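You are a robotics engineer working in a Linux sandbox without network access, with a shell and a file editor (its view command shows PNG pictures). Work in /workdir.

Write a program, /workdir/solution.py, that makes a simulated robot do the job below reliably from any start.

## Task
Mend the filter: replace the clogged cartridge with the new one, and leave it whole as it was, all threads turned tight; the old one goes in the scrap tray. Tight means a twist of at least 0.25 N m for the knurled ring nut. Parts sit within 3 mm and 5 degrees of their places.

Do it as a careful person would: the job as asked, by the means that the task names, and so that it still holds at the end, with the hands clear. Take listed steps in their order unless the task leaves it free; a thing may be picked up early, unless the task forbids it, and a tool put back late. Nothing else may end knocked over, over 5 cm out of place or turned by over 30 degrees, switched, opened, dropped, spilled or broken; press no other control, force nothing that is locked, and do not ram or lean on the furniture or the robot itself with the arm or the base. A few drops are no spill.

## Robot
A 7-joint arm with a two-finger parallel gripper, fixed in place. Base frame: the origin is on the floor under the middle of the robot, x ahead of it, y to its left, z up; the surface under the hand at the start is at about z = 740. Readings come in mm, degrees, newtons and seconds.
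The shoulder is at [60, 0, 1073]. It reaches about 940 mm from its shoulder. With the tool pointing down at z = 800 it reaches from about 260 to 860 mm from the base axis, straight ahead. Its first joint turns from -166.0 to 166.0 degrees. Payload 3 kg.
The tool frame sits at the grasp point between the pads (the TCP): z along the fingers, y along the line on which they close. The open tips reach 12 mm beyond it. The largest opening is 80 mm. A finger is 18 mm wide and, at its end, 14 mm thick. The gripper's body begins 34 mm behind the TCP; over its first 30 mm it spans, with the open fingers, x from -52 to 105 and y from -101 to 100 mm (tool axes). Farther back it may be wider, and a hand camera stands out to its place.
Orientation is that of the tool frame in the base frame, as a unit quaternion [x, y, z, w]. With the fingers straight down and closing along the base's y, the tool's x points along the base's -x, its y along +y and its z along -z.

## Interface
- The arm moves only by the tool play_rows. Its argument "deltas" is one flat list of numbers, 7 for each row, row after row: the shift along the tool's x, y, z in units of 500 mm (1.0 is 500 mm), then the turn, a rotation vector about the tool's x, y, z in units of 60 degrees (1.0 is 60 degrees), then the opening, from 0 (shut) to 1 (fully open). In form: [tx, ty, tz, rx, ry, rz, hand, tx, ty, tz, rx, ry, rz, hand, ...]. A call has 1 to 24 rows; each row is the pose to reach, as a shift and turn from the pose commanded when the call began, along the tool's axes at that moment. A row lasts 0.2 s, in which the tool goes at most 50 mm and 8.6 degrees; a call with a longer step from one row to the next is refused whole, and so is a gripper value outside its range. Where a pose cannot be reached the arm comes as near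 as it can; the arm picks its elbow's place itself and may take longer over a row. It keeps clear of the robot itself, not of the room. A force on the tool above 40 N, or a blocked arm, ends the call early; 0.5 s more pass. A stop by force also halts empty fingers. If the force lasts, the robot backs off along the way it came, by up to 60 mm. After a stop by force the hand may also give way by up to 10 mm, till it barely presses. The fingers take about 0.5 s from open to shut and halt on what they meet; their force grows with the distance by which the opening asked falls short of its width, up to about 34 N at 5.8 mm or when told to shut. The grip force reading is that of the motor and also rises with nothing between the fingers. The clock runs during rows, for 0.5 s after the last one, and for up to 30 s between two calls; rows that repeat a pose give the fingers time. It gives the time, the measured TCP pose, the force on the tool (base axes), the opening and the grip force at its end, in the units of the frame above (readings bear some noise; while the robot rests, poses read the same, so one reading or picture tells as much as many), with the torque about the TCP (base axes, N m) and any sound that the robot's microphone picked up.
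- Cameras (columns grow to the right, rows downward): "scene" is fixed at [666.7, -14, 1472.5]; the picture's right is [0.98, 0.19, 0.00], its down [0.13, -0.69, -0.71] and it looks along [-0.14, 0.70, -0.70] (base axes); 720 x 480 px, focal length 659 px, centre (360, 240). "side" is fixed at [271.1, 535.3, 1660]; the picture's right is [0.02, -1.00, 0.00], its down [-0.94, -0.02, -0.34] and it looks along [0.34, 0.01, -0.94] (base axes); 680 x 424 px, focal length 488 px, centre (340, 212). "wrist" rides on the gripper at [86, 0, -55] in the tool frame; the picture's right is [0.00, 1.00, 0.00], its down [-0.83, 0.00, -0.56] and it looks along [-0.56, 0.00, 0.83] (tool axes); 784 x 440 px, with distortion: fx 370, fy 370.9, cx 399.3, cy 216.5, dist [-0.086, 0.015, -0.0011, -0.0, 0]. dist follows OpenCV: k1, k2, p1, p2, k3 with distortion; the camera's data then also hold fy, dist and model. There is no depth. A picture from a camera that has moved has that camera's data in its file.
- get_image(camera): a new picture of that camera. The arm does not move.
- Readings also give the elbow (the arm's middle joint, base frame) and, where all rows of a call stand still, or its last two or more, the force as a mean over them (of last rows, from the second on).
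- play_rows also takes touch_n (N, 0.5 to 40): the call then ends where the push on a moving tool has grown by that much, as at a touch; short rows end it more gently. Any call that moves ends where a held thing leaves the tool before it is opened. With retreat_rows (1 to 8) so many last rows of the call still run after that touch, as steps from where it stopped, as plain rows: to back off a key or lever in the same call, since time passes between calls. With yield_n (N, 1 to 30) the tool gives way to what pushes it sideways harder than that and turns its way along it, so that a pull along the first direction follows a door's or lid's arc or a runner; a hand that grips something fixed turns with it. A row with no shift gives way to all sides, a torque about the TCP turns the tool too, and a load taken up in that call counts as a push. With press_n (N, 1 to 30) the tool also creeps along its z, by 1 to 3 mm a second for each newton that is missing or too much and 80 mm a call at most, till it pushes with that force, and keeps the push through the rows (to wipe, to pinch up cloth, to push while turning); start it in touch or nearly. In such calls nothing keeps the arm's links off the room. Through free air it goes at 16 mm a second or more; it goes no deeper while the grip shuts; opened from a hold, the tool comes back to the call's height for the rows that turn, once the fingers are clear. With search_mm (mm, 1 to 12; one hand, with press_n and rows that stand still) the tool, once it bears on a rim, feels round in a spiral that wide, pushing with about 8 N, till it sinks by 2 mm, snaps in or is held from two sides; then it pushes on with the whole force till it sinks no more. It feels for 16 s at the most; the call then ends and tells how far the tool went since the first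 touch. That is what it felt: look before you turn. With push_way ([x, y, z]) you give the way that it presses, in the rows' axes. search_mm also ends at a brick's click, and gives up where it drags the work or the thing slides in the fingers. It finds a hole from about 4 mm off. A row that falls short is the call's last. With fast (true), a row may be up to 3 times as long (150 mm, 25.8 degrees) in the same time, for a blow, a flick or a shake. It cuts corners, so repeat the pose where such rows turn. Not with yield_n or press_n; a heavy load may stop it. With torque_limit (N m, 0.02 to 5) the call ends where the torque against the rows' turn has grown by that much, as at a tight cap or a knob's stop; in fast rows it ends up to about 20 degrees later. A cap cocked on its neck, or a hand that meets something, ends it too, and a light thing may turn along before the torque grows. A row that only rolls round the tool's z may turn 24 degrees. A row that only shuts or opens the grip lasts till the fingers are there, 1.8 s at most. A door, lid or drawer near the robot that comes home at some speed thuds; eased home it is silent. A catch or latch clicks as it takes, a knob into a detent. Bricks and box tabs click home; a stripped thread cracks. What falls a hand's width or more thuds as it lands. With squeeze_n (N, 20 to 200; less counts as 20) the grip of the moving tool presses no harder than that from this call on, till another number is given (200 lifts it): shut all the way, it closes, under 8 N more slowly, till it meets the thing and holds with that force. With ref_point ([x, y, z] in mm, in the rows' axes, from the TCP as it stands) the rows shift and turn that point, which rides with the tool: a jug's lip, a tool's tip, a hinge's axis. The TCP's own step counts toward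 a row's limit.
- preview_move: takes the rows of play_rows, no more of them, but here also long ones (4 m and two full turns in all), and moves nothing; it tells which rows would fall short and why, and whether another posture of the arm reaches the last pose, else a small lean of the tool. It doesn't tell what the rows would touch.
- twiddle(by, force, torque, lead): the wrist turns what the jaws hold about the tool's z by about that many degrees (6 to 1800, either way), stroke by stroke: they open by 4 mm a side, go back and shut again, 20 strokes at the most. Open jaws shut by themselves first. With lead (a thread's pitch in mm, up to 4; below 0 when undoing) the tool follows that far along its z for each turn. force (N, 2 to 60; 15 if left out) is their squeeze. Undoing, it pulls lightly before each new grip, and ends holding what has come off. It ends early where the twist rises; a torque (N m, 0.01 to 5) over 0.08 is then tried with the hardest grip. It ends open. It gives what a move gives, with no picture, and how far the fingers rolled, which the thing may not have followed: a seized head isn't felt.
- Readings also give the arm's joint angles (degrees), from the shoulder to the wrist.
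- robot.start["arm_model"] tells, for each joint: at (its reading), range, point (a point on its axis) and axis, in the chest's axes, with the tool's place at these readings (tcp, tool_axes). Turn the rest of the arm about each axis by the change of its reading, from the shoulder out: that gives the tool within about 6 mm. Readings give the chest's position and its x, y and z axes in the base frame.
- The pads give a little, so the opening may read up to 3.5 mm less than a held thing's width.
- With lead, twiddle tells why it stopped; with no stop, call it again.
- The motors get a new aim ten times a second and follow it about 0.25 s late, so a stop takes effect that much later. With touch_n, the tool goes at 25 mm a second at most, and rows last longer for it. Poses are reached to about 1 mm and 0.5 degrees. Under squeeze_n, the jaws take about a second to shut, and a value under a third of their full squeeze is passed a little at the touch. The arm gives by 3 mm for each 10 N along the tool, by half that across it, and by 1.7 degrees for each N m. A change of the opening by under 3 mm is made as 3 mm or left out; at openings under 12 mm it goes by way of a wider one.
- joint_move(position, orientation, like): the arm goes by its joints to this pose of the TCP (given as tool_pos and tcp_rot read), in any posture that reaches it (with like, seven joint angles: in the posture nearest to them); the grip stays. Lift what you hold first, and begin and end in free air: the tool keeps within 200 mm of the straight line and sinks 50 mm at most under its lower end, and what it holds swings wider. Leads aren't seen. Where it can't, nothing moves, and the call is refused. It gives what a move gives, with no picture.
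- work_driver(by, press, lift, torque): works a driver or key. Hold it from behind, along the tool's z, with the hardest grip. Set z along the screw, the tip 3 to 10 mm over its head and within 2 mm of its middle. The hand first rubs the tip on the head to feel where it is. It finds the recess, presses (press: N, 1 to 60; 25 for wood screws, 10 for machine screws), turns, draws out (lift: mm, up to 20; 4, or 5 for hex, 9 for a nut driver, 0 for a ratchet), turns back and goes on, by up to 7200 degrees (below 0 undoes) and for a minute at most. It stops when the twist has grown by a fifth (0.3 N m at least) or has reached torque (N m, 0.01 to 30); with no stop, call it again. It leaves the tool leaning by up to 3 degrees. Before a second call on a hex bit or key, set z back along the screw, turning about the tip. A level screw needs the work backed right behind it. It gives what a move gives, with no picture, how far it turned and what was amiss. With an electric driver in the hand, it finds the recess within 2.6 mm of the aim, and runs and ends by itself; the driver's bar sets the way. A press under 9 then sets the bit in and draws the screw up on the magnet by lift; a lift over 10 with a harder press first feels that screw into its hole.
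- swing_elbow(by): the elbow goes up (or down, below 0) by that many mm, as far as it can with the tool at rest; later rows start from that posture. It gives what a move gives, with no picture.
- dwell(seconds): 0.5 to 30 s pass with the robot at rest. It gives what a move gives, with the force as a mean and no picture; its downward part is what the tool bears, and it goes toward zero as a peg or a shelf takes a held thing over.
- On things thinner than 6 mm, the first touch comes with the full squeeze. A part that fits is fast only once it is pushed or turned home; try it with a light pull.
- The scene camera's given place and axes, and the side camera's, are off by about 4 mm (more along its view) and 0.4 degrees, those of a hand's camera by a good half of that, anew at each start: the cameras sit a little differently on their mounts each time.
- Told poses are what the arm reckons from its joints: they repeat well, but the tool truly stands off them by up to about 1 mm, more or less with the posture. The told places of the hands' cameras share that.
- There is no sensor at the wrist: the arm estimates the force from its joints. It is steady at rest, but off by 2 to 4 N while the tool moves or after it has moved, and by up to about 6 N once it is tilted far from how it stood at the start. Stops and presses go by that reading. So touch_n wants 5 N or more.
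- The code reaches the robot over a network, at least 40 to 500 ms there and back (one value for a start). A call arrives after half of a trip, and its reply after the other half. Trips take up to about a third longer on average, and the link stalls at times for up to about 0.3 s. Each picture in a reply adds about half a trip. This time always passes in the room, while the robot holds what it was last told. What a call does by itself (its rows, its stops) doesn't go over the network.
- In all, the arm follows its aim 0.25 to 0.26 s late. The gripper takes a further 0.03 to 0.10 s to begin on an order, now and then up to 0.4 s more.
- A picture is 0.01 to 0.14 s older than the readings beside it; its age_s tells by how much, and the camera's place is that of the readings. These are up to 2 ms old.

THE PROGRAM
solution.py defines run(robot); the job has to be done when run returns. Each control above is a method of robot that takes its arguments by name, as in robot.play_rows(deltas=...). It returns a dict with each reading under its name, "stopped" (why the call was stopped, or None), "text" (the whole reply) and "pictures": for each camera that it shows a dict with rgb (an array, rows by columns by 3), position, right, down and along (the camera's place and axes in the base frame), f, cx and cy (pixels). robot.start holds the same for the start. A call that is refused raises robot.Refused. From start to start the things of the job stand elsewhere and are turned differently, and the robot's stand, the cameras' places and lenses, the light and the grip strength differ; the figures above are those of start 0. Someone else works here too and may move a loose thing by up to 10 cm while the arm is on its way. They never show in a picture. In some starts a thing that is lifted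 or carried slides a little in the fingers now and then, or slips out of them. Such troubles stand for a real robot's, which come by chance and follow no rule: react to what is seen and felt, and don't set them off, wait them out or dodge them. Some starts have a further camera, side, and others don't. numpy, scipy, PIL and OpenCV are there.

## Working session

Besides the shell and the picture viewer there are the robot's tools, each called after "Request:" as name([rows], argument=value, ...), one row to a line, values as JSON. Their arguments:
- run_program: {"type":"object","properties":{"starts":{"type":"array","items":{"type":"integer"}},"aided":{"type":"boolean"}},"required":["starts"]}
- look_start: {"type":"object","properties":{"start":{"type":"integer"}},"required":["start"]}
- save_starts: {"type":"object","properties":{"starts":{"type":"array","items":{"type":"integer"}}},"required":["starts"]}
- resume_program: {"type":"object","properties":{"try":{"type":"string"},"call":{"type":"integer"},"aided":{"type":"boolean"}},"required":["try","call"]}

Start 0 reads:
time: 0.0
tool_pos: [390.3, 401.3, 1016.4]
tcp_rot: [0.0, 1.0, 0.0, 0.0]
wrist_force: [0.0, 0.0, 0.1]
ft_torque: [0.0, 0.0, -0.01]
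width: 80.0
grip_force: 0.1
joint angles: [50.5, -1.1, 0.1, 128.4, 0.0, 52.7, 50.6]
elbow: [108.0, 59.1, 1391.0]
chest position: [0.0, 0.1, 1073.0]
chest axes: [[1.0, 0.0, 0.0], [0.0, 1.0, 0.0], [0.0, 0.0, 1.0]]
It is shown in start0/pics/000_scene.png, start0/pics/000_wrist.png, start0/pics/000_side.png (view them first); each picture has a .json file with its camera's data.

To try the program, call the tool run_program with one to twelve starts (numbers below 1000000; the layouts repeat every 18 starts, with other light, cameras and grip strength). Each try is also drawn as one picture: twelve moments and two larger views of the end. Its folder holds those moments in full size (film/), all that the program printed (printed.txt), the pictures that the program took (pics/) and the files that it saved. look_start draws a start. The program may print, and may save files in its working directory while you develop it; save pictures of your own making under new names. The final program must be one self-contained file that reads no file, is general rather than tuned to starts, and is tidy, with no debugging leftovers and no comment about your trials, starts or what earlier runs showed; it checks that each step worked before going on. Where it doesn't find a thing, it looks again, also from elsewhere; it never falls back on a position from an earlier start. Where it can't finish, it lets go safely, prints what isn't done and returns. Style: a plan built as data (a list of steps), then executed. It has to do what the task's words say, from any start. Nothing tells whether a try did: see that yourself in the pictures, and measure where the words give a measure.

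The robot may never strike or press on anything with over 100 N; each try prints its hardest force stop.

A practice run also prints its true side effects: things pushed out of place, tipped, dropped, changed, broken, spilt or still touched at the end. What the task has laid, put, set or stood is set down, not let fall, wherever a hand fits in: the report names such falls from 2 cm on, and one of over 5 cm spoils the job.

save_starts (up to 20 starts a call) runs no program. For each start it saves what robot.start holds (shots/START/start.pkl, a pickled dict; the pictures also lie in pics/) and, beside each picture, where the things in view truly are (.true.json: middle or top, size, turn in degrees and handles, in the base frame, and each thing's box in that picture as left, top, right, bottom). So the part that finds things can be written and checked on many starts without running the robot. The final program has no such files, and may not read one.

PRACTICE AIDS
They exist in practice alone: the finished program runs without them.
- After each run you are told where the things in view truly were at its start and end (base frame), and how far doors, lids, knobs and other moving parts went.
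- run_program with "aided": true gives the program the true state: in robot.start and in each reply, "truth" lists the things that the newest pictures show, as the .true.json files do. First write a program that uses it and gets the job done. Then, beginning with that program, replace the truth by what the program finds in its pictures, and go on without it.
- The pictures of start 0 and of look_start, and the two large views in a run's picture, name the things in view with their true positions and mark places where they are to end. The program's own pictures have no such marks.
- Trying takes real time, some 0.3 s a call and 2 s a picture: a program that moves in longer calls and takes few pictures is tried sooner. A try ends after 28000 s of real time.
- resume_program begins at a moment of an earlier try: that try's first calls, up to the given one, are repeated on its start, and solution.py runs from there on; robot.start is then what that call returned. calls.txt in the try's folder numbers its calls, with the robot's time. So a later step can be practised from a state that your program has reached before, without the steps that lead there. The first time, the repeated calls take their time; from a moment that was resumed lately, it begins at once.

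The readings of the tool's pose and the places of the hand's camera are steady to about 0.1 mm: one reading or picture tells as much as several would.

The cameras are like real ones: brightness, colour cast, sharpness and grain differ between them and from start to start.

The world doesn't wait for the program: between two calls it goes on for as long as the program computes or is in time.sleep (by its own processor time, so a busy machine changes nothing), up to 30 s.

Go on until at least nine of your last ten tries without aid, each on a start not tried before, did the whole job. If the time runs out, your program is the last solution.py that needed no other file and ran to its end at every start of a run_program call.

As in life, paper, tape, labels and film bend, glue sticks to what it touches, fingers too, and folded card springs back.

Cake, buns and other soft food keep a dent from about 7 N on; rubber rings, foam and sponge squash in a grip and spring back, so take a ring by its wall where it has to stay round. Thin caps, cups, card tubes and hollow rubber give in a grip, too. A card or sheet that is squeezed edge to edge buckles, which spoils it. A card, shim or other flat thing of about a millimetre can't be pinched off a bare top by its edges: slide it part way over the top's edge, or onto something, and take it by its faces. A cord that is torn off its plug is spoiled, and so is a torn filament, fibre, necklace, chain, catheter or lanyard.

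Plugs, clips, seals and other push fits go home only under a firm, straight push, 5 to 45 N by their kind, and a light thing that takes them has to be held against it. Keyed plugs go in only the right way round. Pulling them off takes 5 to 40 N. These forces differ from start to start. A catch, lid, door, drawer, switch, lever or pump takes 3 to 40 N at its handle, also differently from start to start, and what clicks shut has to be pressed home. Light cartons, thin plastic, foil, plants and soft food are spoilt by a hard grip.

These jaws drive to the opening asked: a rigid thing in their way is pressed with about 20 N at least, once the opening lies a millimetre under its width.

```bash
cd /workdir; ls -laR . | head -50; for f in start0/pics/*.json; do echo $f; cat $f; echo; done; nproc; free -g; python3 -c "import cv2, scipy, numpy; print(cv2.__version__, scipy.__version__, numpy.__version__)"
```

```text
.:
total 16
drwxr-xr-x  4 agent agent 4096 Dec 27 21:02 .
drwxr-xr-x 22 root  root  4096 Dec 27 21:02 ..
drwxr-xr-x  2 agent agent 4096 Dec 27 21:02 pics
drwxr-xr-x  3 agent agent 4096 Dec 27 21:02 start0

./pics:
total 8
drwxr-xr-x 2 agent agent 4096 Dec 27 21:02 .
drwxr-xr-x 4 agent agent 4096 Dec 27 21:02 ..

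./start0:
total 12
drwxr-xr-x 3 agent agent 4096 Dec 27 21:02 .
drwxr-xr-x 4 agent agent 4096 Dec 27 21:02 ..
drwxr-xr-x 2 agent agent 4096 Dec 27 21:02 pics

./start0/pics:
total 1372
drwxr-xr-x 2 agent agent   4096 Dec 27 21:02 .
drwxr-xr-x 3 agent agent   4096 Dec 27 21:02 ..
-rw-r--r-- 1 agent agent    194 Jan  1  1970 000_scene.json
-rw-r--r-- 1 agent agent 463667 Jan  1  1970 000_scene.png
-rw-r--r-- 1 agent agent    196 Jan  1  1970 000_side.json
-rw-r--r-- 1 agent agent 407501 Jan  1  1970 000_side.png
-rw-r--r-- 1 agent agent    268 Jan  1  1970 000_wrist.json
-rw-r--r-- 1 agent agent 504399 Jan  1  1970 000_wrist.png
start0/pics/000_scene.json
{"position": [666.7, -14.0, 1472.5], "right": [0.9816, 0.1912, 0.0], "down": [0.1343, -0.6895, -0.7117], "along": [-0.136, 0.6986, -0.7025], "f": 659.4, "cx": 360.0, "cy": 240.0, "age_s": 0.051}
start0/pics/000_side.json
{"position": [271.1, 535.3, 1660.0], "right": [0.0169, -0.9999, 0.0], "down": [-0.9416, -0.0159, -0.3365], "along": [0.3364, 0.0057, -0.9417], "f": 488.5, "cx": 340.0, "cy": 212.0, "age_s": 0.052}
start0/pics/000_wrist.json
{"position": [304.5, 401.5, 1070.1], "right": [0.0006, 1.0, 0.0013], "down": [0.8269, -0.0012, 0.5625], "along": [0.5625, 0.0008, -0.8269], "f": 370.0, "cx": 399.3, "cy": 216.5, "fy": 370.9, "dist": [-0.086, 0.015, -0.0011, -0.0, 0], "model": "radial", "age_s": 0.035}
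2
               total        used        free      shared  buff/cache   available
Mem:               3           0           3           0           0           3
Swap:              0           0           0
4.12.0 1.16.1 2.3.5
```

View /workdir/start0/pics/000_scene.png

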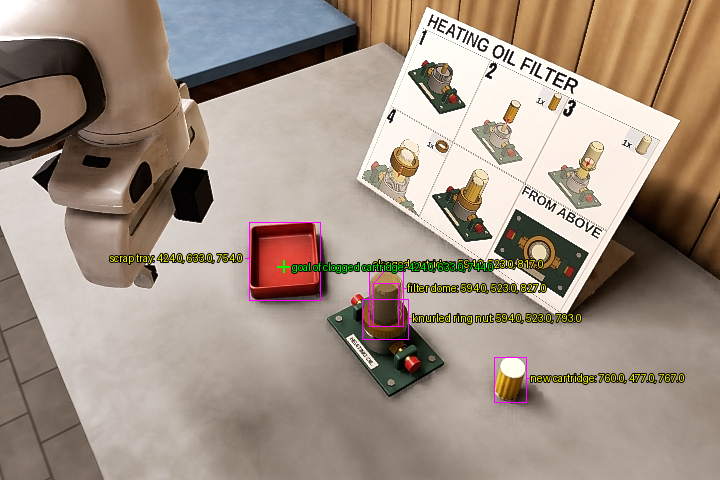

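View /workdir/start0/pics/000_wrist.png

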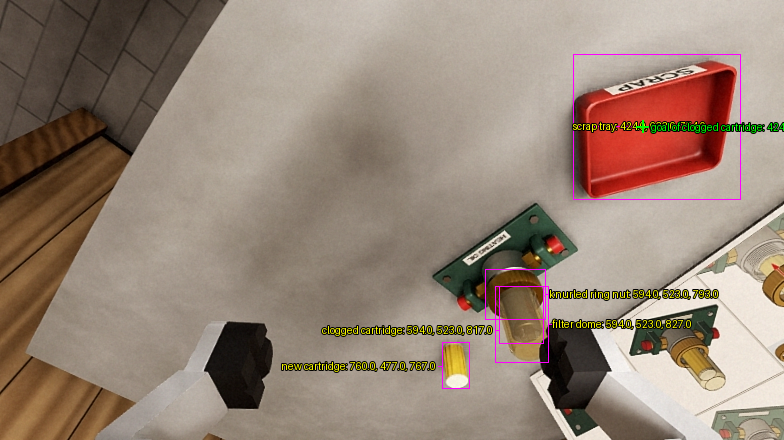

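View /workdir/start0/pics/000_side.png

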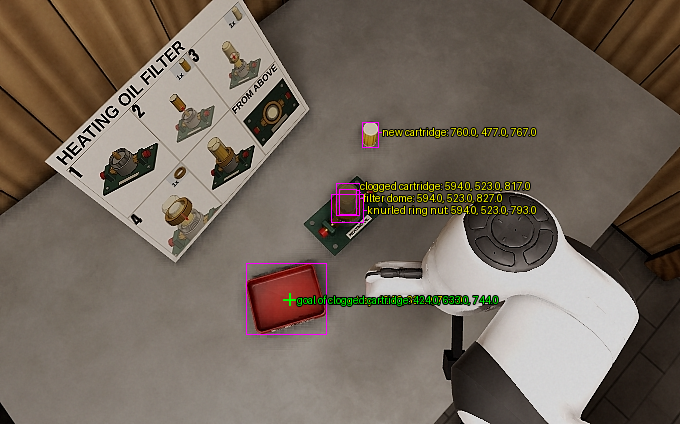

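Request:
save_starts(starts=[0,1,2,3,4,5,6,7,8,9,10,11,12,13,14,15,16,17])

```text
shots/0: start.pkl, pics/000_scene.true.json, pics/000_wrist.true.json, pics/000_side.true.json
shots/1: start.pkl, pics/000_scene.true.json, pics/000_wrist.true.json, pics/000_side.true.json
shots/2: start.pkl, pics/000_scene.true.json, pics/000_wrist.true.json, pics/000_side.true.json
shots/3: start.pkl, pics/000_scene.true.json, pics/000_wrist.true.json, pics/000_side.true.json
shots/4: start.pkl, pics/000_scene.true.json, pics/000_wrist.true.json, pics/000_side.true.json
shots/5: start.pkl, pics/000_scene.true.json, pics/000_wrist.true.json, pics/000_side.true.json
shots/6: start.pkl, pics/000_scene.true.json, pics/000_wrist.true.json, pics/000_side.true.json
shots/7: start.pkl, pics/000_scene.true.json, pics/000_wrist.true.json, pics/000_side.true.json
shots/8: start.pkl, pics/000_scene.true.json, pics/000_wrist.true.json, pics/000_side.true.json
shots/9: start.pkl, pics/000_scene.true.json, pics/000_wrist.true.json, pics/000_side.true.json
shots/10: start.pkl, pics/000_scene.true.json, pics/000_wrist.true.json, pics/000_side.true.json
shots/11: start.pkl, pics/000_scene.true.json, pics/000_wrist.true.json, pics/000_side.true.json
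shots/12: start.pkl, pics/000_scene.true.json, pics/000_wrist.true.json, pics/000_side.true.json
shots/13: start.pkl, pics/000_scene.true.json, pics/000_wrist.true.json, pics/000_side.true.json
shots/14: start.pkl, pics/000_scene.true.json, pics/000_wrist.true.json, pics/000_side.true.json
shots/15: start.pkl, pics/000_scene.true.json, pics/000_wrist.true.json, pics/000_side.true.json
shots/16: start.pkl, pics/000_scene.true.json, pics/000_wrist.true.json, pics/000_side.true.json
shots/17: start.pkl, pics/000_scene.true.json, pics/000_wrist.true.json, pics/000_side.true.json
```

```bash
cd /workdir; ls shots/0 shots/0/pics; cat shots/0/pics/000_scene.true.json; echo; python3 -c "
import pickle
d=pickle.load(open('shots/0/start.pkl','rb'))
for k,v in d.items():
    if k=='pictures':
        for c,p in v.items():
            print(c,{a:(b if a!='rgb' else b.shape) for a,b in p.items()})
    else: print(k,':',v)
"
```

```text
shots/0:
pics
start.pkl

shots/0/pics:
000_scene.json
000_scene.png
000_scene.true.json
000_side.json
000_side.png
000_side.true.json
000_wrist.json
000_wrist.png
000_wrist.true.json
{"time_s": 0.0, "things": [{"name": "new cartridge", "centre": [760.0, 477.0, 767.0], "size": [30.0, 30.0, 55.0], "yaw": 65.0, "tilt": 0, "foot_top_z": [740.0, 795.0], "box": [494, 357, 526, 402]}, {"name": "filter dome", "centre": [594.0, 523.0, 827.0], "size": [50.0, 50.0, 74.0], "yaw": -45.0, "tilt": 0, "foot_top_z": [790.0, 864.0], "box": [369, 271, 403, 326]}, {"name": "knurled ring nut", "centre": [594.0, 523.0, 793.0], "size": [60.0, 60.0, 18.0], "yaw": -45.0, "tilt": 0, "foot_top_z": [784.0, 802.0], "box": [362, 299, 408, 339]}, {"name": "clogged cartridge", "centre": [594.0, 523.0, 817.0], "size": [30.0, 30.0, 55.0], "yaw": -45.0, "tilt": 0, "foot_top_z": [790.0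, 845.0], "box": [373, 283, 398, 326]}, {"name": "oilf scrap", "top": [424.0, 633.0, 744.0], "size": [124.0, 94.0], "yaw": -73.0}, {"name": "scrap tray", "centre": [424.0, 633.0, 754.0], "size": [130.0, 100.0, 28.0], "yaw": -73.0, "tilt": 0, "foot_top_z": [740.0, 768.0], "box": [249, 222, 320, 300]}]}
stopped : None
text : time: 0.0
tool_pos: [390.3, 401.3, 1016.4]
tcp_rot: [0.0, 1.0, 0.0, 0.0]
wrist_force: [0.0, 0.0, 0.1]
ft_torque: [0.0, 0.0, -0.01]
width: 80.0
grip_force: 0.1
joint angles: [50.5, -1.1, 0.1, 128.4, 0.0, 52.7, 50.6]
elbow: [108.0, 59.1, 1391.0]
chest position: [0.0, 0.1, 1073.0]
chest axes: [[1.0, 0.0, 0.0], [0.0, 1.0, 0.0], [0.0, 0.0, 1.0]]
time : 0.0
tool_pos : [390.3, 401.3, 1016.4]
tcp_rot : [0.0, 1.0, 0.0, 0.0]
wrist_force : [0.0, 0.0, 0.1]
ft_torque : [0.0, 0.0, -0.01]
width : 80.0
grip_force : 0.1
joint angles : [50.5, -1.1, 0.1, 128.4, 0.0, 52.7, 50.6]
elbow : [108.0, 59.1, 1391.0]
chest position : [0.0, 0.1, 1073.0]
chest axes : [[1.0, 0.0, 0.0], [0.0, 1.0, 0.0], [0.0, 0.0, 1.0]]
scene {'position': array([ 666.7,  -14. , 1472.5]), 'right': array([0.9816, 0.1912, 0.    ]), 'down': array([ 0.1343, -0.6895, -0.7117]), 'along': array([-0.136 ,  0.6986, -0.7025]), 'f': 659.4, 'cx': 360.0, 'cy': 240.0, 'age_s': 0.051, 'rgb': (480, 720, 3)}
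wrist {'position': array([ 304.5,  401.5, 1070.1]), 'right': array([6.0e-04, 1.0e+00, 1.3e-03]), 'down': array([ 0.8269, -0.0012,  0.5625]), 'along': array([ 5.625e-01,  8.000e-04, -8.269e-01]), 'f': 370.0, 'cx': 399.3, 'cy': 216.5, 'fy': 370.9, 'dist': array([-0.086 ,  0.015 , -0.0011, -0.    ,  0.    ]), 'model': 'radial', 'age_s': 0.035, 'rgb': (440, 784, 3)}
side {'position': array([ 271.1,  535.3, 1660. ]), 'right': array([ 0.0169, -0.9999,  0.    ]), 'down': array([-0.9416, -0.0159, -0.3365]), 'along': array([ 0.3364,  0.0057, -0.9417]), 'f': 488.5, 'cx': 340.0, 'cy': 212.0, 'age_s': 0.052, 'rgb': (424, 680, 3)}
arm_model : {'at': [50.5, -1.13, 0.05, 128.43, -0.01, 52.7, 50.57], 'range': [[-164.0, 164.0], [-99.0, 99.0], [-164.0, 164.0], [6.0, 174.0], [-164.0, 164.0], [-33.0, 179.0], [-209.0, 119.0]], 'point': [[60.0, 0.0, 0.0], [60.0, 0.0, 0.0], [56.0, -4.8, 315.9], [108.4, 58.9, 317.6], [334.3, 333.3, 150.5], [334.3, 333.3, 150.5], [390.2, 401.3, 43.5]], 'axis': [[0.0, 0.0, 1.0], [-0.7716, 0.6361, 0.0], [-0.0126, -0.0153, 0.9998], [-0.7722, 0.6354, 0.0], [0.5055, 0.6143, -0.6059], [-0.7722, 0.6354, -0.0001], [0.0001, -0.0001, -1.0]], 'slides': [False, False, False, False, False, False, False], 'tcp': [390.2, 401.3, -56.5], 'tool_axes': [[-1.0, 0.0003, -0.0001], [0.0003, 1.0, -0.0001], [0.0001, -0.0001, -1.0]]}
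```

```bash
cd /workdir; cat > summ.py <<'E'
import pickle,json,glob,numpy as np,sys
from PIL import Image
for s in range(18):
    d=pickle.load(open(f'shots/{s}/start.pkl','rb'))
    th={}
    for f in glob.glob(f'shots/{s}/pics/*.true.json'):
        for t in json.load(open(f))['things']: th[t['name']]=t
    print(s,d['tool_pos'],d['tcp_rot'],d['joint angles'],d['chest position'],list(d['pictures']),[d['pictures'][c]['rgb'].shape for c in d['pictures']])
    for n,t in th.items():
        c=t.get('centre',t.get('top'))
        print('    ',n,c,t['size'],t['yaw'],t.get('foot_top_z'),'r=%.0f'%np.hypot(c[0],c[1]))
E
python3 summ.py
```

```text
0 [390.3, 401.3, 1016.4] [0.0, 1.0, 0.0, 0.0] [50.5, -1.1, 0.1, 128.4, 0.0, 52.7, 50.6] [0.0, 0.1, 1073.0] ['scene', 'wrist', 'side'] [(480, 720, 3), (440, 784, 3), (424, 680, 3)]
     new cartridge [760.0, 477.0, 767.0] [30.0, 30.0, 55.0] 65.0 [740.0, 795.0] r=897
     filter dome [594.0, 523.0, 827.0] [50.0, 50.0, 74.0] -45.0 [790.0, 864.0] r=791
     knurled ring nut [594.0, 523.0, 793.0] [60.0, 60.0, 18.0] -45.0 [784.0, 802.0] r=791
     clogged cartridge [594.0, 523.0, 817.0] [30.0, 30.0, 55.0] -45.0 [790.0, 845.0] r=791
     oilf scrap [424.0, 633.0, 744.0] [124.0, 94.0] -73.0 None r=762
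     scrap tray [424.0, 633.0, 754.0] [130.0, 100.0, 28.0] -73.0 [740.0, 768.0] r=762
1 [505.8, 202.6, 1047.1] [0.0, 1.0, 0.0, 0.0] [24.3, -8.3, 0.1, 131.8, 0.0, 56.5, 24.4] [-0.1, 0.0, 1073.1] ['scene', 'wrist', 'side'] [(480, 720, 3), (440, 784, 3), (424, 680, 3)]
     new cartridge [539.0, -56.0, 767.0] [30.0, 30.0, 55.0] 127.0 [740.0, 795.0] r=542
     filter dome [640.0, -50.0, 827.0] [50.0, 50.0, 74.0] -90.0 [790.0, 864.0] r=642
     knurled ring nut [640.0, -50.0, 793.0] [60.0, 60.0, 18.0] -90.0 [784.0, 802.0] r=642
     clogged cartridge [640.0, -50.0, 817.0] [30.0, 30.0, 55.0] -90.0 [790.0, 845.0] r=642
     oilf scrap [671.0, 145.0, 744.0] [124.0, 94.0] -66.0 None r=686
     scrap tray [671.0, 145.0, 754.0] [130.0, 100.0, 28.0] -66.0 [740.0, 768.0] r=686
2 [421.1, -321.1, 1030.5] [0.0, 1.0, 0.0, 0.0] [-40.0, -8.2, -1.6, 134.4, -0.3, 53.8, -41.5] [0.0, 0.0, 1073.0] ['scene', 'wrist', 'side'] [(480, 720, 3), (440, 784, 3), (424, 680, 3)]
     new cartridge [775.0, -321.0, 767.0] [30.0, 30.0, 55.0] 144.0 [740.0, 795.0] r=839
     filter dome [640.0, -150.0, 827.0] [50.0, 50.0, 74.0] -90.0 [790.0, 864.0] r=657
     knurled ring nut [640.0, -150.0, 793.0] [60.0, 60.0, 18.0] -90.0 [784.0, 802.0] r=657
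     clogged cartridge [640.0, -150.0, 817.0] [30.0, 30.0, 55.0] -90.0 [790.0, 845.0] r=657
     oilf scrap [579.0, 111.0, 744.0] [124.0, 94.0] -63.0 None r=590
3 [169.9, 390.4, 1095.8] [0.001, 1.0, 0.0, -0.001] [73.4, -26.1, 0.8, 141.5, 0.5, 64.6, 73.9] [-0.0, 0.1, 1072.9] ['scene', 'wrist', 'side'] [(480, 720, 3), (440, 784, 3), (424, 680, 3)]
     new cartridge [682.0, 276.0, 767.0] [30.0, 30.0, 55.0] 169.0 [740.0, 795.0] r=736
     filter dome [594.0, 382.0, 827.0] [50.0, 50.0, 74.0] -45.0 [790.0, 864.0] r=706
     knurled ring nut [594.0, 382.0, 793.0] [60.0, 60.0, 18.0] -45.0 [784.0, 802.0] r=706
     clogged cartridge [594.0, 382.0, 817.0] [30.0, 30.0, 55.0] -45.0 [790.0, 845.0] r=706
     oilf scrap [426.0, 487.0, 744.0] [124.0, 94.0] -40.0 None r=647
     scrap tray [426.0, 487.0, 754.0] [130.0, 100.0, 28.0] -40.0 [740.0, 768.0] r=647
4 [459.1, -104.5, 1050.9] [0.0, 1.0, 0.0, 0.0] [-13.3, -22.2, -1.3, 145.0, -0.6, 57.2, -14.2] [0.0, -0.1, 1073.1] ['scene', 'wrist', 'side'] [(480, 720, 3), (440, 784, 3), (424, 680, 3)]
     new cartridge [654.0, -174.0, 767.0] [30.0, 30.0, 55.0] -79.0 [740.0, 795.0] r=677
     filter dome [640.0, -50.0, 827.0] [50.0, 50.0, 74.0] -90.0 [790.0, 864.0] r=642
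     knurled ring nut [640.0, -50.0, 793.0] [60.0, 60.0, 18.0] -90.0 [784.0, 802.0] r=642
     clogged cartridge [640.0, -50.0, 817.0] [30.0, 30.0, 55.0] -90.0 [790.0, 845.0] r=642
     oilf scrap [655.0, 141.0, 744.0] [124.0, 94.0] -74.0 None r=670
     scrap tray [655.0, 141.0, 754.0] [130.0, 100.0, 28.0] -74.0 [740.0, 768.0] r=670
5 [483.7, -5.0, 1043.7] [-0.001, 1.0, 0.001, 0.001] [-0.1, -19.6, -0.6, 143.9, -0.1, 55.7, -0.7] [0.0, 0.1, 1073.0] ['scene', 'wrist', 'side'] [(480, 720, 3), (440, 784, 3), (424, 680, 3)]
     new cartridge [522.0, 338.0, 767.0] [30.0, 30.0, 55.0] -121.0 [740.0, 795.0] r=622
     filter dome [594.0, 453.0, 827.0] [50.0, 50.0, 74.0] -45.0 [790.0, 864.0] r=747
     knurled ring nut [594.0, 453.0, 793.0] [60.0, 60.0, 18.0] -45.0 [784.0, 802.0] r=747
     clogged cartridge [594.0, 453.0, 817.0] [30.0, 30.0, 55.0] -45.0 [790.0, 845.0] r=747
     oilf scrap [442.0, 611.0, 744.0] [124.0, 94.0] -11.0 None r=754
6 [306.1, -325.7, 1016.5] [-0.001, 1.0, 0.0, 0.0] [-51.6, -20.2, -1.4, 148.7, -0.6, 51.6, -52.6] [0.1, -0.1, 1073.0] ['scene', 'wrist', 'side'] [(480, 720, 3), (440, 784, 3), (424, 680, 3)]
     new cartridge [564.0, -715.0, 767.0] [30.0, 30.0, 55.0] 64.0 [740.0, 795.0] r=911
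     filter dome [523.0, -594.0, 827.0] [50.0, 50.0, 74.0] -135.0 [790.0, 864.0] r=791
     knurled ring nut [523.0, -594.0, 793.0] [60.0, 60.0, 18.0] -135.0 [784.0, 802.0] r=791
     clogged cartridge [523.0, -594.0, 817.0] [30.0, 30.0, 55.0] -135.0 [790.0, 845.0] r=791
     oilf scrap [571.0, -369.0, 744.0] [124.0, 94.0] -94.0 None r=680
     scrap tray [571.0, -369.0, 754.0] [130.0, 100.0, 28.0] -94.0 [740.0, 768.0] r=680
7 [397.9, 101.9, 1063.1] [-0.001, 1.0, 0.001, 0.0] [16.8, -34.8, -0.1, 153.1, 0.0, 61.7, 16.7] [-0.1, -0.0, 1072.9] ['scene', 'wrist', 'side'] [(480, 720, 3), (440, 784, 3), (424, 680, 3)]
     new cartridge [543.0, -407.0, 767.0] [30.0, 30.0, 55.0] -72.0 [740.0, 795.0] r=679
     filter dome [640.0, -150.0, 827.0] [50.0, 50.0, 74.0] -90.0 [790.0, 864.0] r=657
     knurled ring nut [640.0, -150.0, 793.0] [60.0, 60.0, 18.0] -90.0 [784.0, 802.0] r=657
     clogged cartridge [640.0, -150.0, 817.0] [30.0, 30.0, 55.0] -90.0 [790.0, 845.0] r=657
     oilf scrap [638.0, 96.0, 744.0] [124.0, 94.0] -71.0 None r=645
     scrap tray [638.0, 96.0, 754.0] [130.0, 100.0, 28.0] -71.0 [740.0, 768.0] r=645
8 [471.5, -232.7, 1038.4] [0.0, 1.0, 0.0, 0.0] [20.7, -16.1, -48.4, 135.4, -14.4, 56.3, -18.4] [-0.0, -0.0, 1072.9] ['scene', 'wrist', 'side'] [(480, 720, 3), (440, 784, 3), (424, 680, 3)]
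     new cartridge [693.0, -441.0, 767.0] [30.0, 30.0, 55.0] 73.0 [740.0, 795.0] r=821
     filter dome [640.0, -200.0, 827.0] [50.0, 50.0, 74.0] -90.0 [790.0, 864.0] r=671
     knurled ring nut [640.0, -200.0, 793.0] [60.0, 60.0, 18.0] -90.0 [784.0, 802.0] r=671
     clogged cartridge [640.0, -200.0, 817.0] [30.0, 30.0, 55.0] -90.0 [790.0, 845.0] r=671
     oilf scrap [567.0, 39.0, 744.0] [124.0, 94.0] -55.0 None r=568
     scrap tray [567.0, 39.0, 754.0] [130.0, 100.0, 28.0] -55.0 [740.0, 768.0] r=568
9 [375.8, 128.2, 1050.8] [0.002, 1.0, 0.0, 0.0] [63.0, -45.9, -38.0, 154.6, -28.6, 67.2, 46.5] [-0.0, -0.2, 1072.9] ['scene', 'wrist', 'side'] [(480, 720, 3), (440, 784, 3), (424, 680, 3)]
     new cartridge [607.0, 378.0, 767.0] [30.0, 30.0, 55.0] -37.0 [740.0, 795.0] r=715
     filter dome [594.0, 523.0, 827.0] [50.0, 50.0, 74.0] -45.0 [790.0, 864.0] r=791
     knurled ring nut [594.0, 523.0, 793.0] [60.0, 60.0, 18.0] -45.0 [784.0, 802.0] r=791
     clogged cartridge [594.0, 523.0, 817.0] [30.0, 30.0, 55.0] -45.0 [790.0, 845.0] r=791
     oilf scrap [344.0, 663.0, 744.0] [124.0, 94.0] -14.0 None r=747
10 [391.0, 144.9, 1072.5] [0.001, 1.0, -0.001, 0.001] [21.8, -33.6, 1.7, 150.8, 0.9, 62.7, 22.9] [0.1, -0.0, 1073.0] ['scene', 'wrist', 'side'] [(480, 720, 3), (440, 784, 3), (424, 680, 3)]
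     new cartridge [679.0, 233.0, 767.0] [30.0, 30.0, 55.0] 116.0 [740.0, 795.0] r=718
     filter dome [590.0, 250.0, 827.0] [50.0, 50.0, 74.0] -90.0 [790.0, 864.0] r=641
     knurled ring nut [590.0, 250.0, 793.0] [60.0, 60.0, 18.0] -90.0 [784.0, 802.0] r=641
     clogged cartridge [590.0, 250.0, 817.0] [30.0, 30.0, 55.0] -90.0 [790.0, 845.0] r=641
     oilf scrap [592.0, 420.0, 744.0] [124.0, 94.0] -101.0 None r=726
11 [473.8, 104.2, 1051.2] [-0.001, 1.0, -0.001, -0.001] [14.1, -19.5, 0.0, 142.5, 0.0, 57.1, 14.1] [0.1, 0.0, 1073.2] ['scene', 'wrist', 'side'] [(480, 720, 3), (440, 784, 3), (424, 680, 3)]
     new cartridge [602.0, 274.0, 767.0] [30.0, 30.0, 55.0] 145.0 [740.0, 795.0] r=661
     filter dome [665.0, 382.0, 827.0] [50.0, 50.0, 74.0] -45.0 [790.0, 864.0] r=767
     knurled ring nut [665.0, 382.0, 793.0] [60.0, 60.0, 18.0] -45.0 [784.0, 802.0] r=767
     clogged cartridge [665.0, 382.0, 817.0] [30.0, 30.0, 55.0] -45.0 [790.0, 845.0] r=767
     oilf scrap [515.0, 508.0, 744.0] [124.0, 94.0] -4.0 None r=723
12 [426.7, 261.9, 1031.7] [0.0, 1.0, 0.0, 0.0] [35.5, -13.8, 0.0, 140.2, 0.0, 53.7, 35.5] [0.1, 0.1, 1072.9] ['scene', 'wrist', 'side'] [(480, 720, 3), (440, 784, 3), (424, 680, 3)]
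     new cartridge [683.0, 608.0, 767.0] [30.0, 30.0, 55.0] -142.0 [740.0, 795.0] r=914
     filter dome [559.0, 488.0, 827.0] [50.0, 50.0, 74.0] -45.0 [790.0, 864.0] r=742
     knurled ring nut [559.0, 488.0, 793.0] [60.0, 60.0, 18.0] -45.0 [784.0, 802.0] r=742
     clogged cartridge [559.0, 488.0, 817.0] [30.0, 30.0, 55.0] -45.0 [790.0, 845.0] r=742
     oilf scrap [454.0, 628.0, 744.0] [124.0, 94.0] -40.0 None r=775
13 [383.1, 296.9, 1079.7] [-0.001, 1.0, -0.001, -0.001] [41.8, -19.1, 0.8, 137.7, 0.3, 61.5, 42.3] [-0.1, -0.0, 1072.9] ['scene', 'wrist', 'side'] [(480, 720, 3), (440, 784, 3), (424, 680, 3)]
     new cartridge [603.0, 164.0, 767.0] [30.0, 30.0, 55.0] -18.0 [740.0, 795.0] r=625
     filter dome [594.0, 382.0, 827.0] [50.0, 50.0, 74.0] -45.0 [790.0, 864.0] r=706
     knurled ring nut [594.0, 382.0, 793.0] [60.0, 60.0, 18.0] -45.0 [784.0, 802.0] r=706
     clogged cartridge [594.0, 382.0, 817.0] [30.0, 30.0, 55.0] -45.0 [790.0, 845.0] r=706
     oilf scrap [476.0, 562.0, 744.0] [124.0, 94.0] -9.0 None r=736
     scrap tray [476.0, 562.0, 754.0] [130.0, 100.0, 28.0] -9.0 [740.0, 768.0] r=736
14 [371.5, 311.8, 1051.0] [0.001, 1.0, -0.001, 0.0] [44.8, -17.0, 0.2, 140.2, 0.0, 56.9, 45.1] [0.0, 0.0, 1073.0] ['scene', 'wrist', 'side'] [(480, 720, 3), (440, 784, 3), (424, 680, 3)]
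     new cartridge [818.0, 270.0, 767.0] [30.0, 30.0, 55.0] 118.0 [740.0, 795.0] r=861
     filter dome [665.0, 382.0, 827.0] [50.0, 50.0, 74.0] -45.0 [790.0, 864.0] r=767
     knurled ring nut [665.0, 382.0, 793.0] [60.0, 60.0, 18.0] -45.0 [784.0, 802.0] r=767
     clogged cartridge [665.0, 382.0, 817.0] [30.0, 30.0, 55.0] -45.0 [790.0, 845.0] r=767
     oilf scrap [412.0, 497.0, 744.0] [124.0, 94.0] -10.0 None r=646
     scrap tray [412.0, 497.0, 754.0] [130.0, 100.0, 28.0] -10.0 [740.0, 768.0] r=646
15 [390.5, 126.3, 1083.3] [0.0, 1.0, 0.0, 0.0] [24.4, -35.7, -3.2, 150.6, -2.1, 65.1, 22.7] [0.2, 0.1, 1073.0] ['scene', 'wrist', 'side'] [(480, 720, 3), (440, 784, 3), (424, 680, 3)]
     new cartridge [688.0, 402.0, 767.0] [30.0, 30.0, 55.0] -92.0 [740.0, 795.0] r=797
     filter dome [594.0, 523.0, 827.0] [50.0, 50.0, 74.0] -45.0 [790.0, 864.0] r=791
     knurled ring nut [594.0, 523.0, 793.0] [60.0, 60.0, 18.0] -45.0 [784.0, 802.0] r=791
     clogged cartridge [594.0, 523.0, 817.0] [30.0, 30.0, 55.0] -45.0 [790.0, 845.0] r=791
     oilf scrap [491.0, 680.0, 744.0] [124.0, 94.0] -54.0 None r=839
16 [336.7, 447.3, 1047.1] [0.0, 1.0, 0.0, 0.0] [58.3, -2.2, 0.0, 124.9, 0.0, 57.3, 58.3] [-0.1, -0.1, 1073.0] ['scene', 'wrist', 'side'] [(480, 720, 3), (440, 784, 3), (424, 680, 3)]
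     new cartridge [678.0, 539.0, 767.0] [30.0, 30.0, 55.0] -80.0 [740.0, 795.0] r=866
     filter dome [665.0, 382.0, 827.0] [50.0, 50.0, 74.0] -45.0 [790.0, 864.0] r=767
     knurled ring nut [665.0, 382.0, 793.0] [60.0, 60.0, 18.0] -45.0 [784.0, 802.0] r=767
     clogged cartridge [665.0, 382.0, 817.0] [30.0, 30.0, 55.0] -45.0 [790.0, 845.0] r=767
     oilf scrap [448.0, 552.0, 744.0] [124.0, 94.0] -66.0 None r=711
     scrap tray [448.0, 552.0, 754.0] [130.0, 100.0, 28.0] -66.0 [740.0, 768.0] r=711
17 [344.1, 441.5, 1071.0] [0.001, 1.0, -0.001, 0.0] [57.2, -3.7, 0.0, 123.0, -0.1, 60.8, 57.4] [-0.1, -0.1, 1073.0] ['scene', 'wrist', 'side'] [(480, 720, 3), (440, 784, 3), (424, 680, 3)]
     new cartridge [742.0, 271.0, 767.0] [30.0, 30.0, 55.0] -105.0 [740.0, 795.0] r=790
     filter dome [629.0, 346.0, 827.0] [50.0, 50.0, 74.0] -45.0 [790.0, 864.0] r=718
     knurled ring nut [629.0, 346.0, 793.0] [60.0, 60.0, 18.0] -45.0 [784.0, 802.0] r=718
     clogged cartridge [629.0, 346.0, 817.0] [30.0, 30.0, 55.0] -45.0 [790.0, 845.0] r=718
     oilf scrap [410.0, 462.0, 744.0] [124.0, 94.0] -55.0 None r=618
     scrap tray [410.0, 462.0, 754.0] [130.0, 100.0, 28.0] -55.0 [740.0, 768.0] r=618
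```

```bash
cd /workdir; mkdir -p v; python3 -c "
import pickle,numpy as np,cv2
for cam in ['scene','wrist']:
  for k in range(2):
    ims=[]
    for s in range(9*k,9*k+9):
        d=pickle.load(open(f'shots/{s}/start.pkl','rb'))
        im=cv2.resize(d['pictures'][cam]['rgb'],(640,420) if cam=='scene' else (640,360),interpolation=cv2.INTER_AREA).copy()
        cv2.putText(im,str(s),(10,30),0,1,(0,255,255),2)
        ims.append(im)
    g=np.vstack([np.hstack(ims[i*3:i*3+3]) for i in range(3)])
    cv2.imwrite(f'v/{cam}{k}.png',g[:,:,::-1])
"
```

```text
(no output)
```

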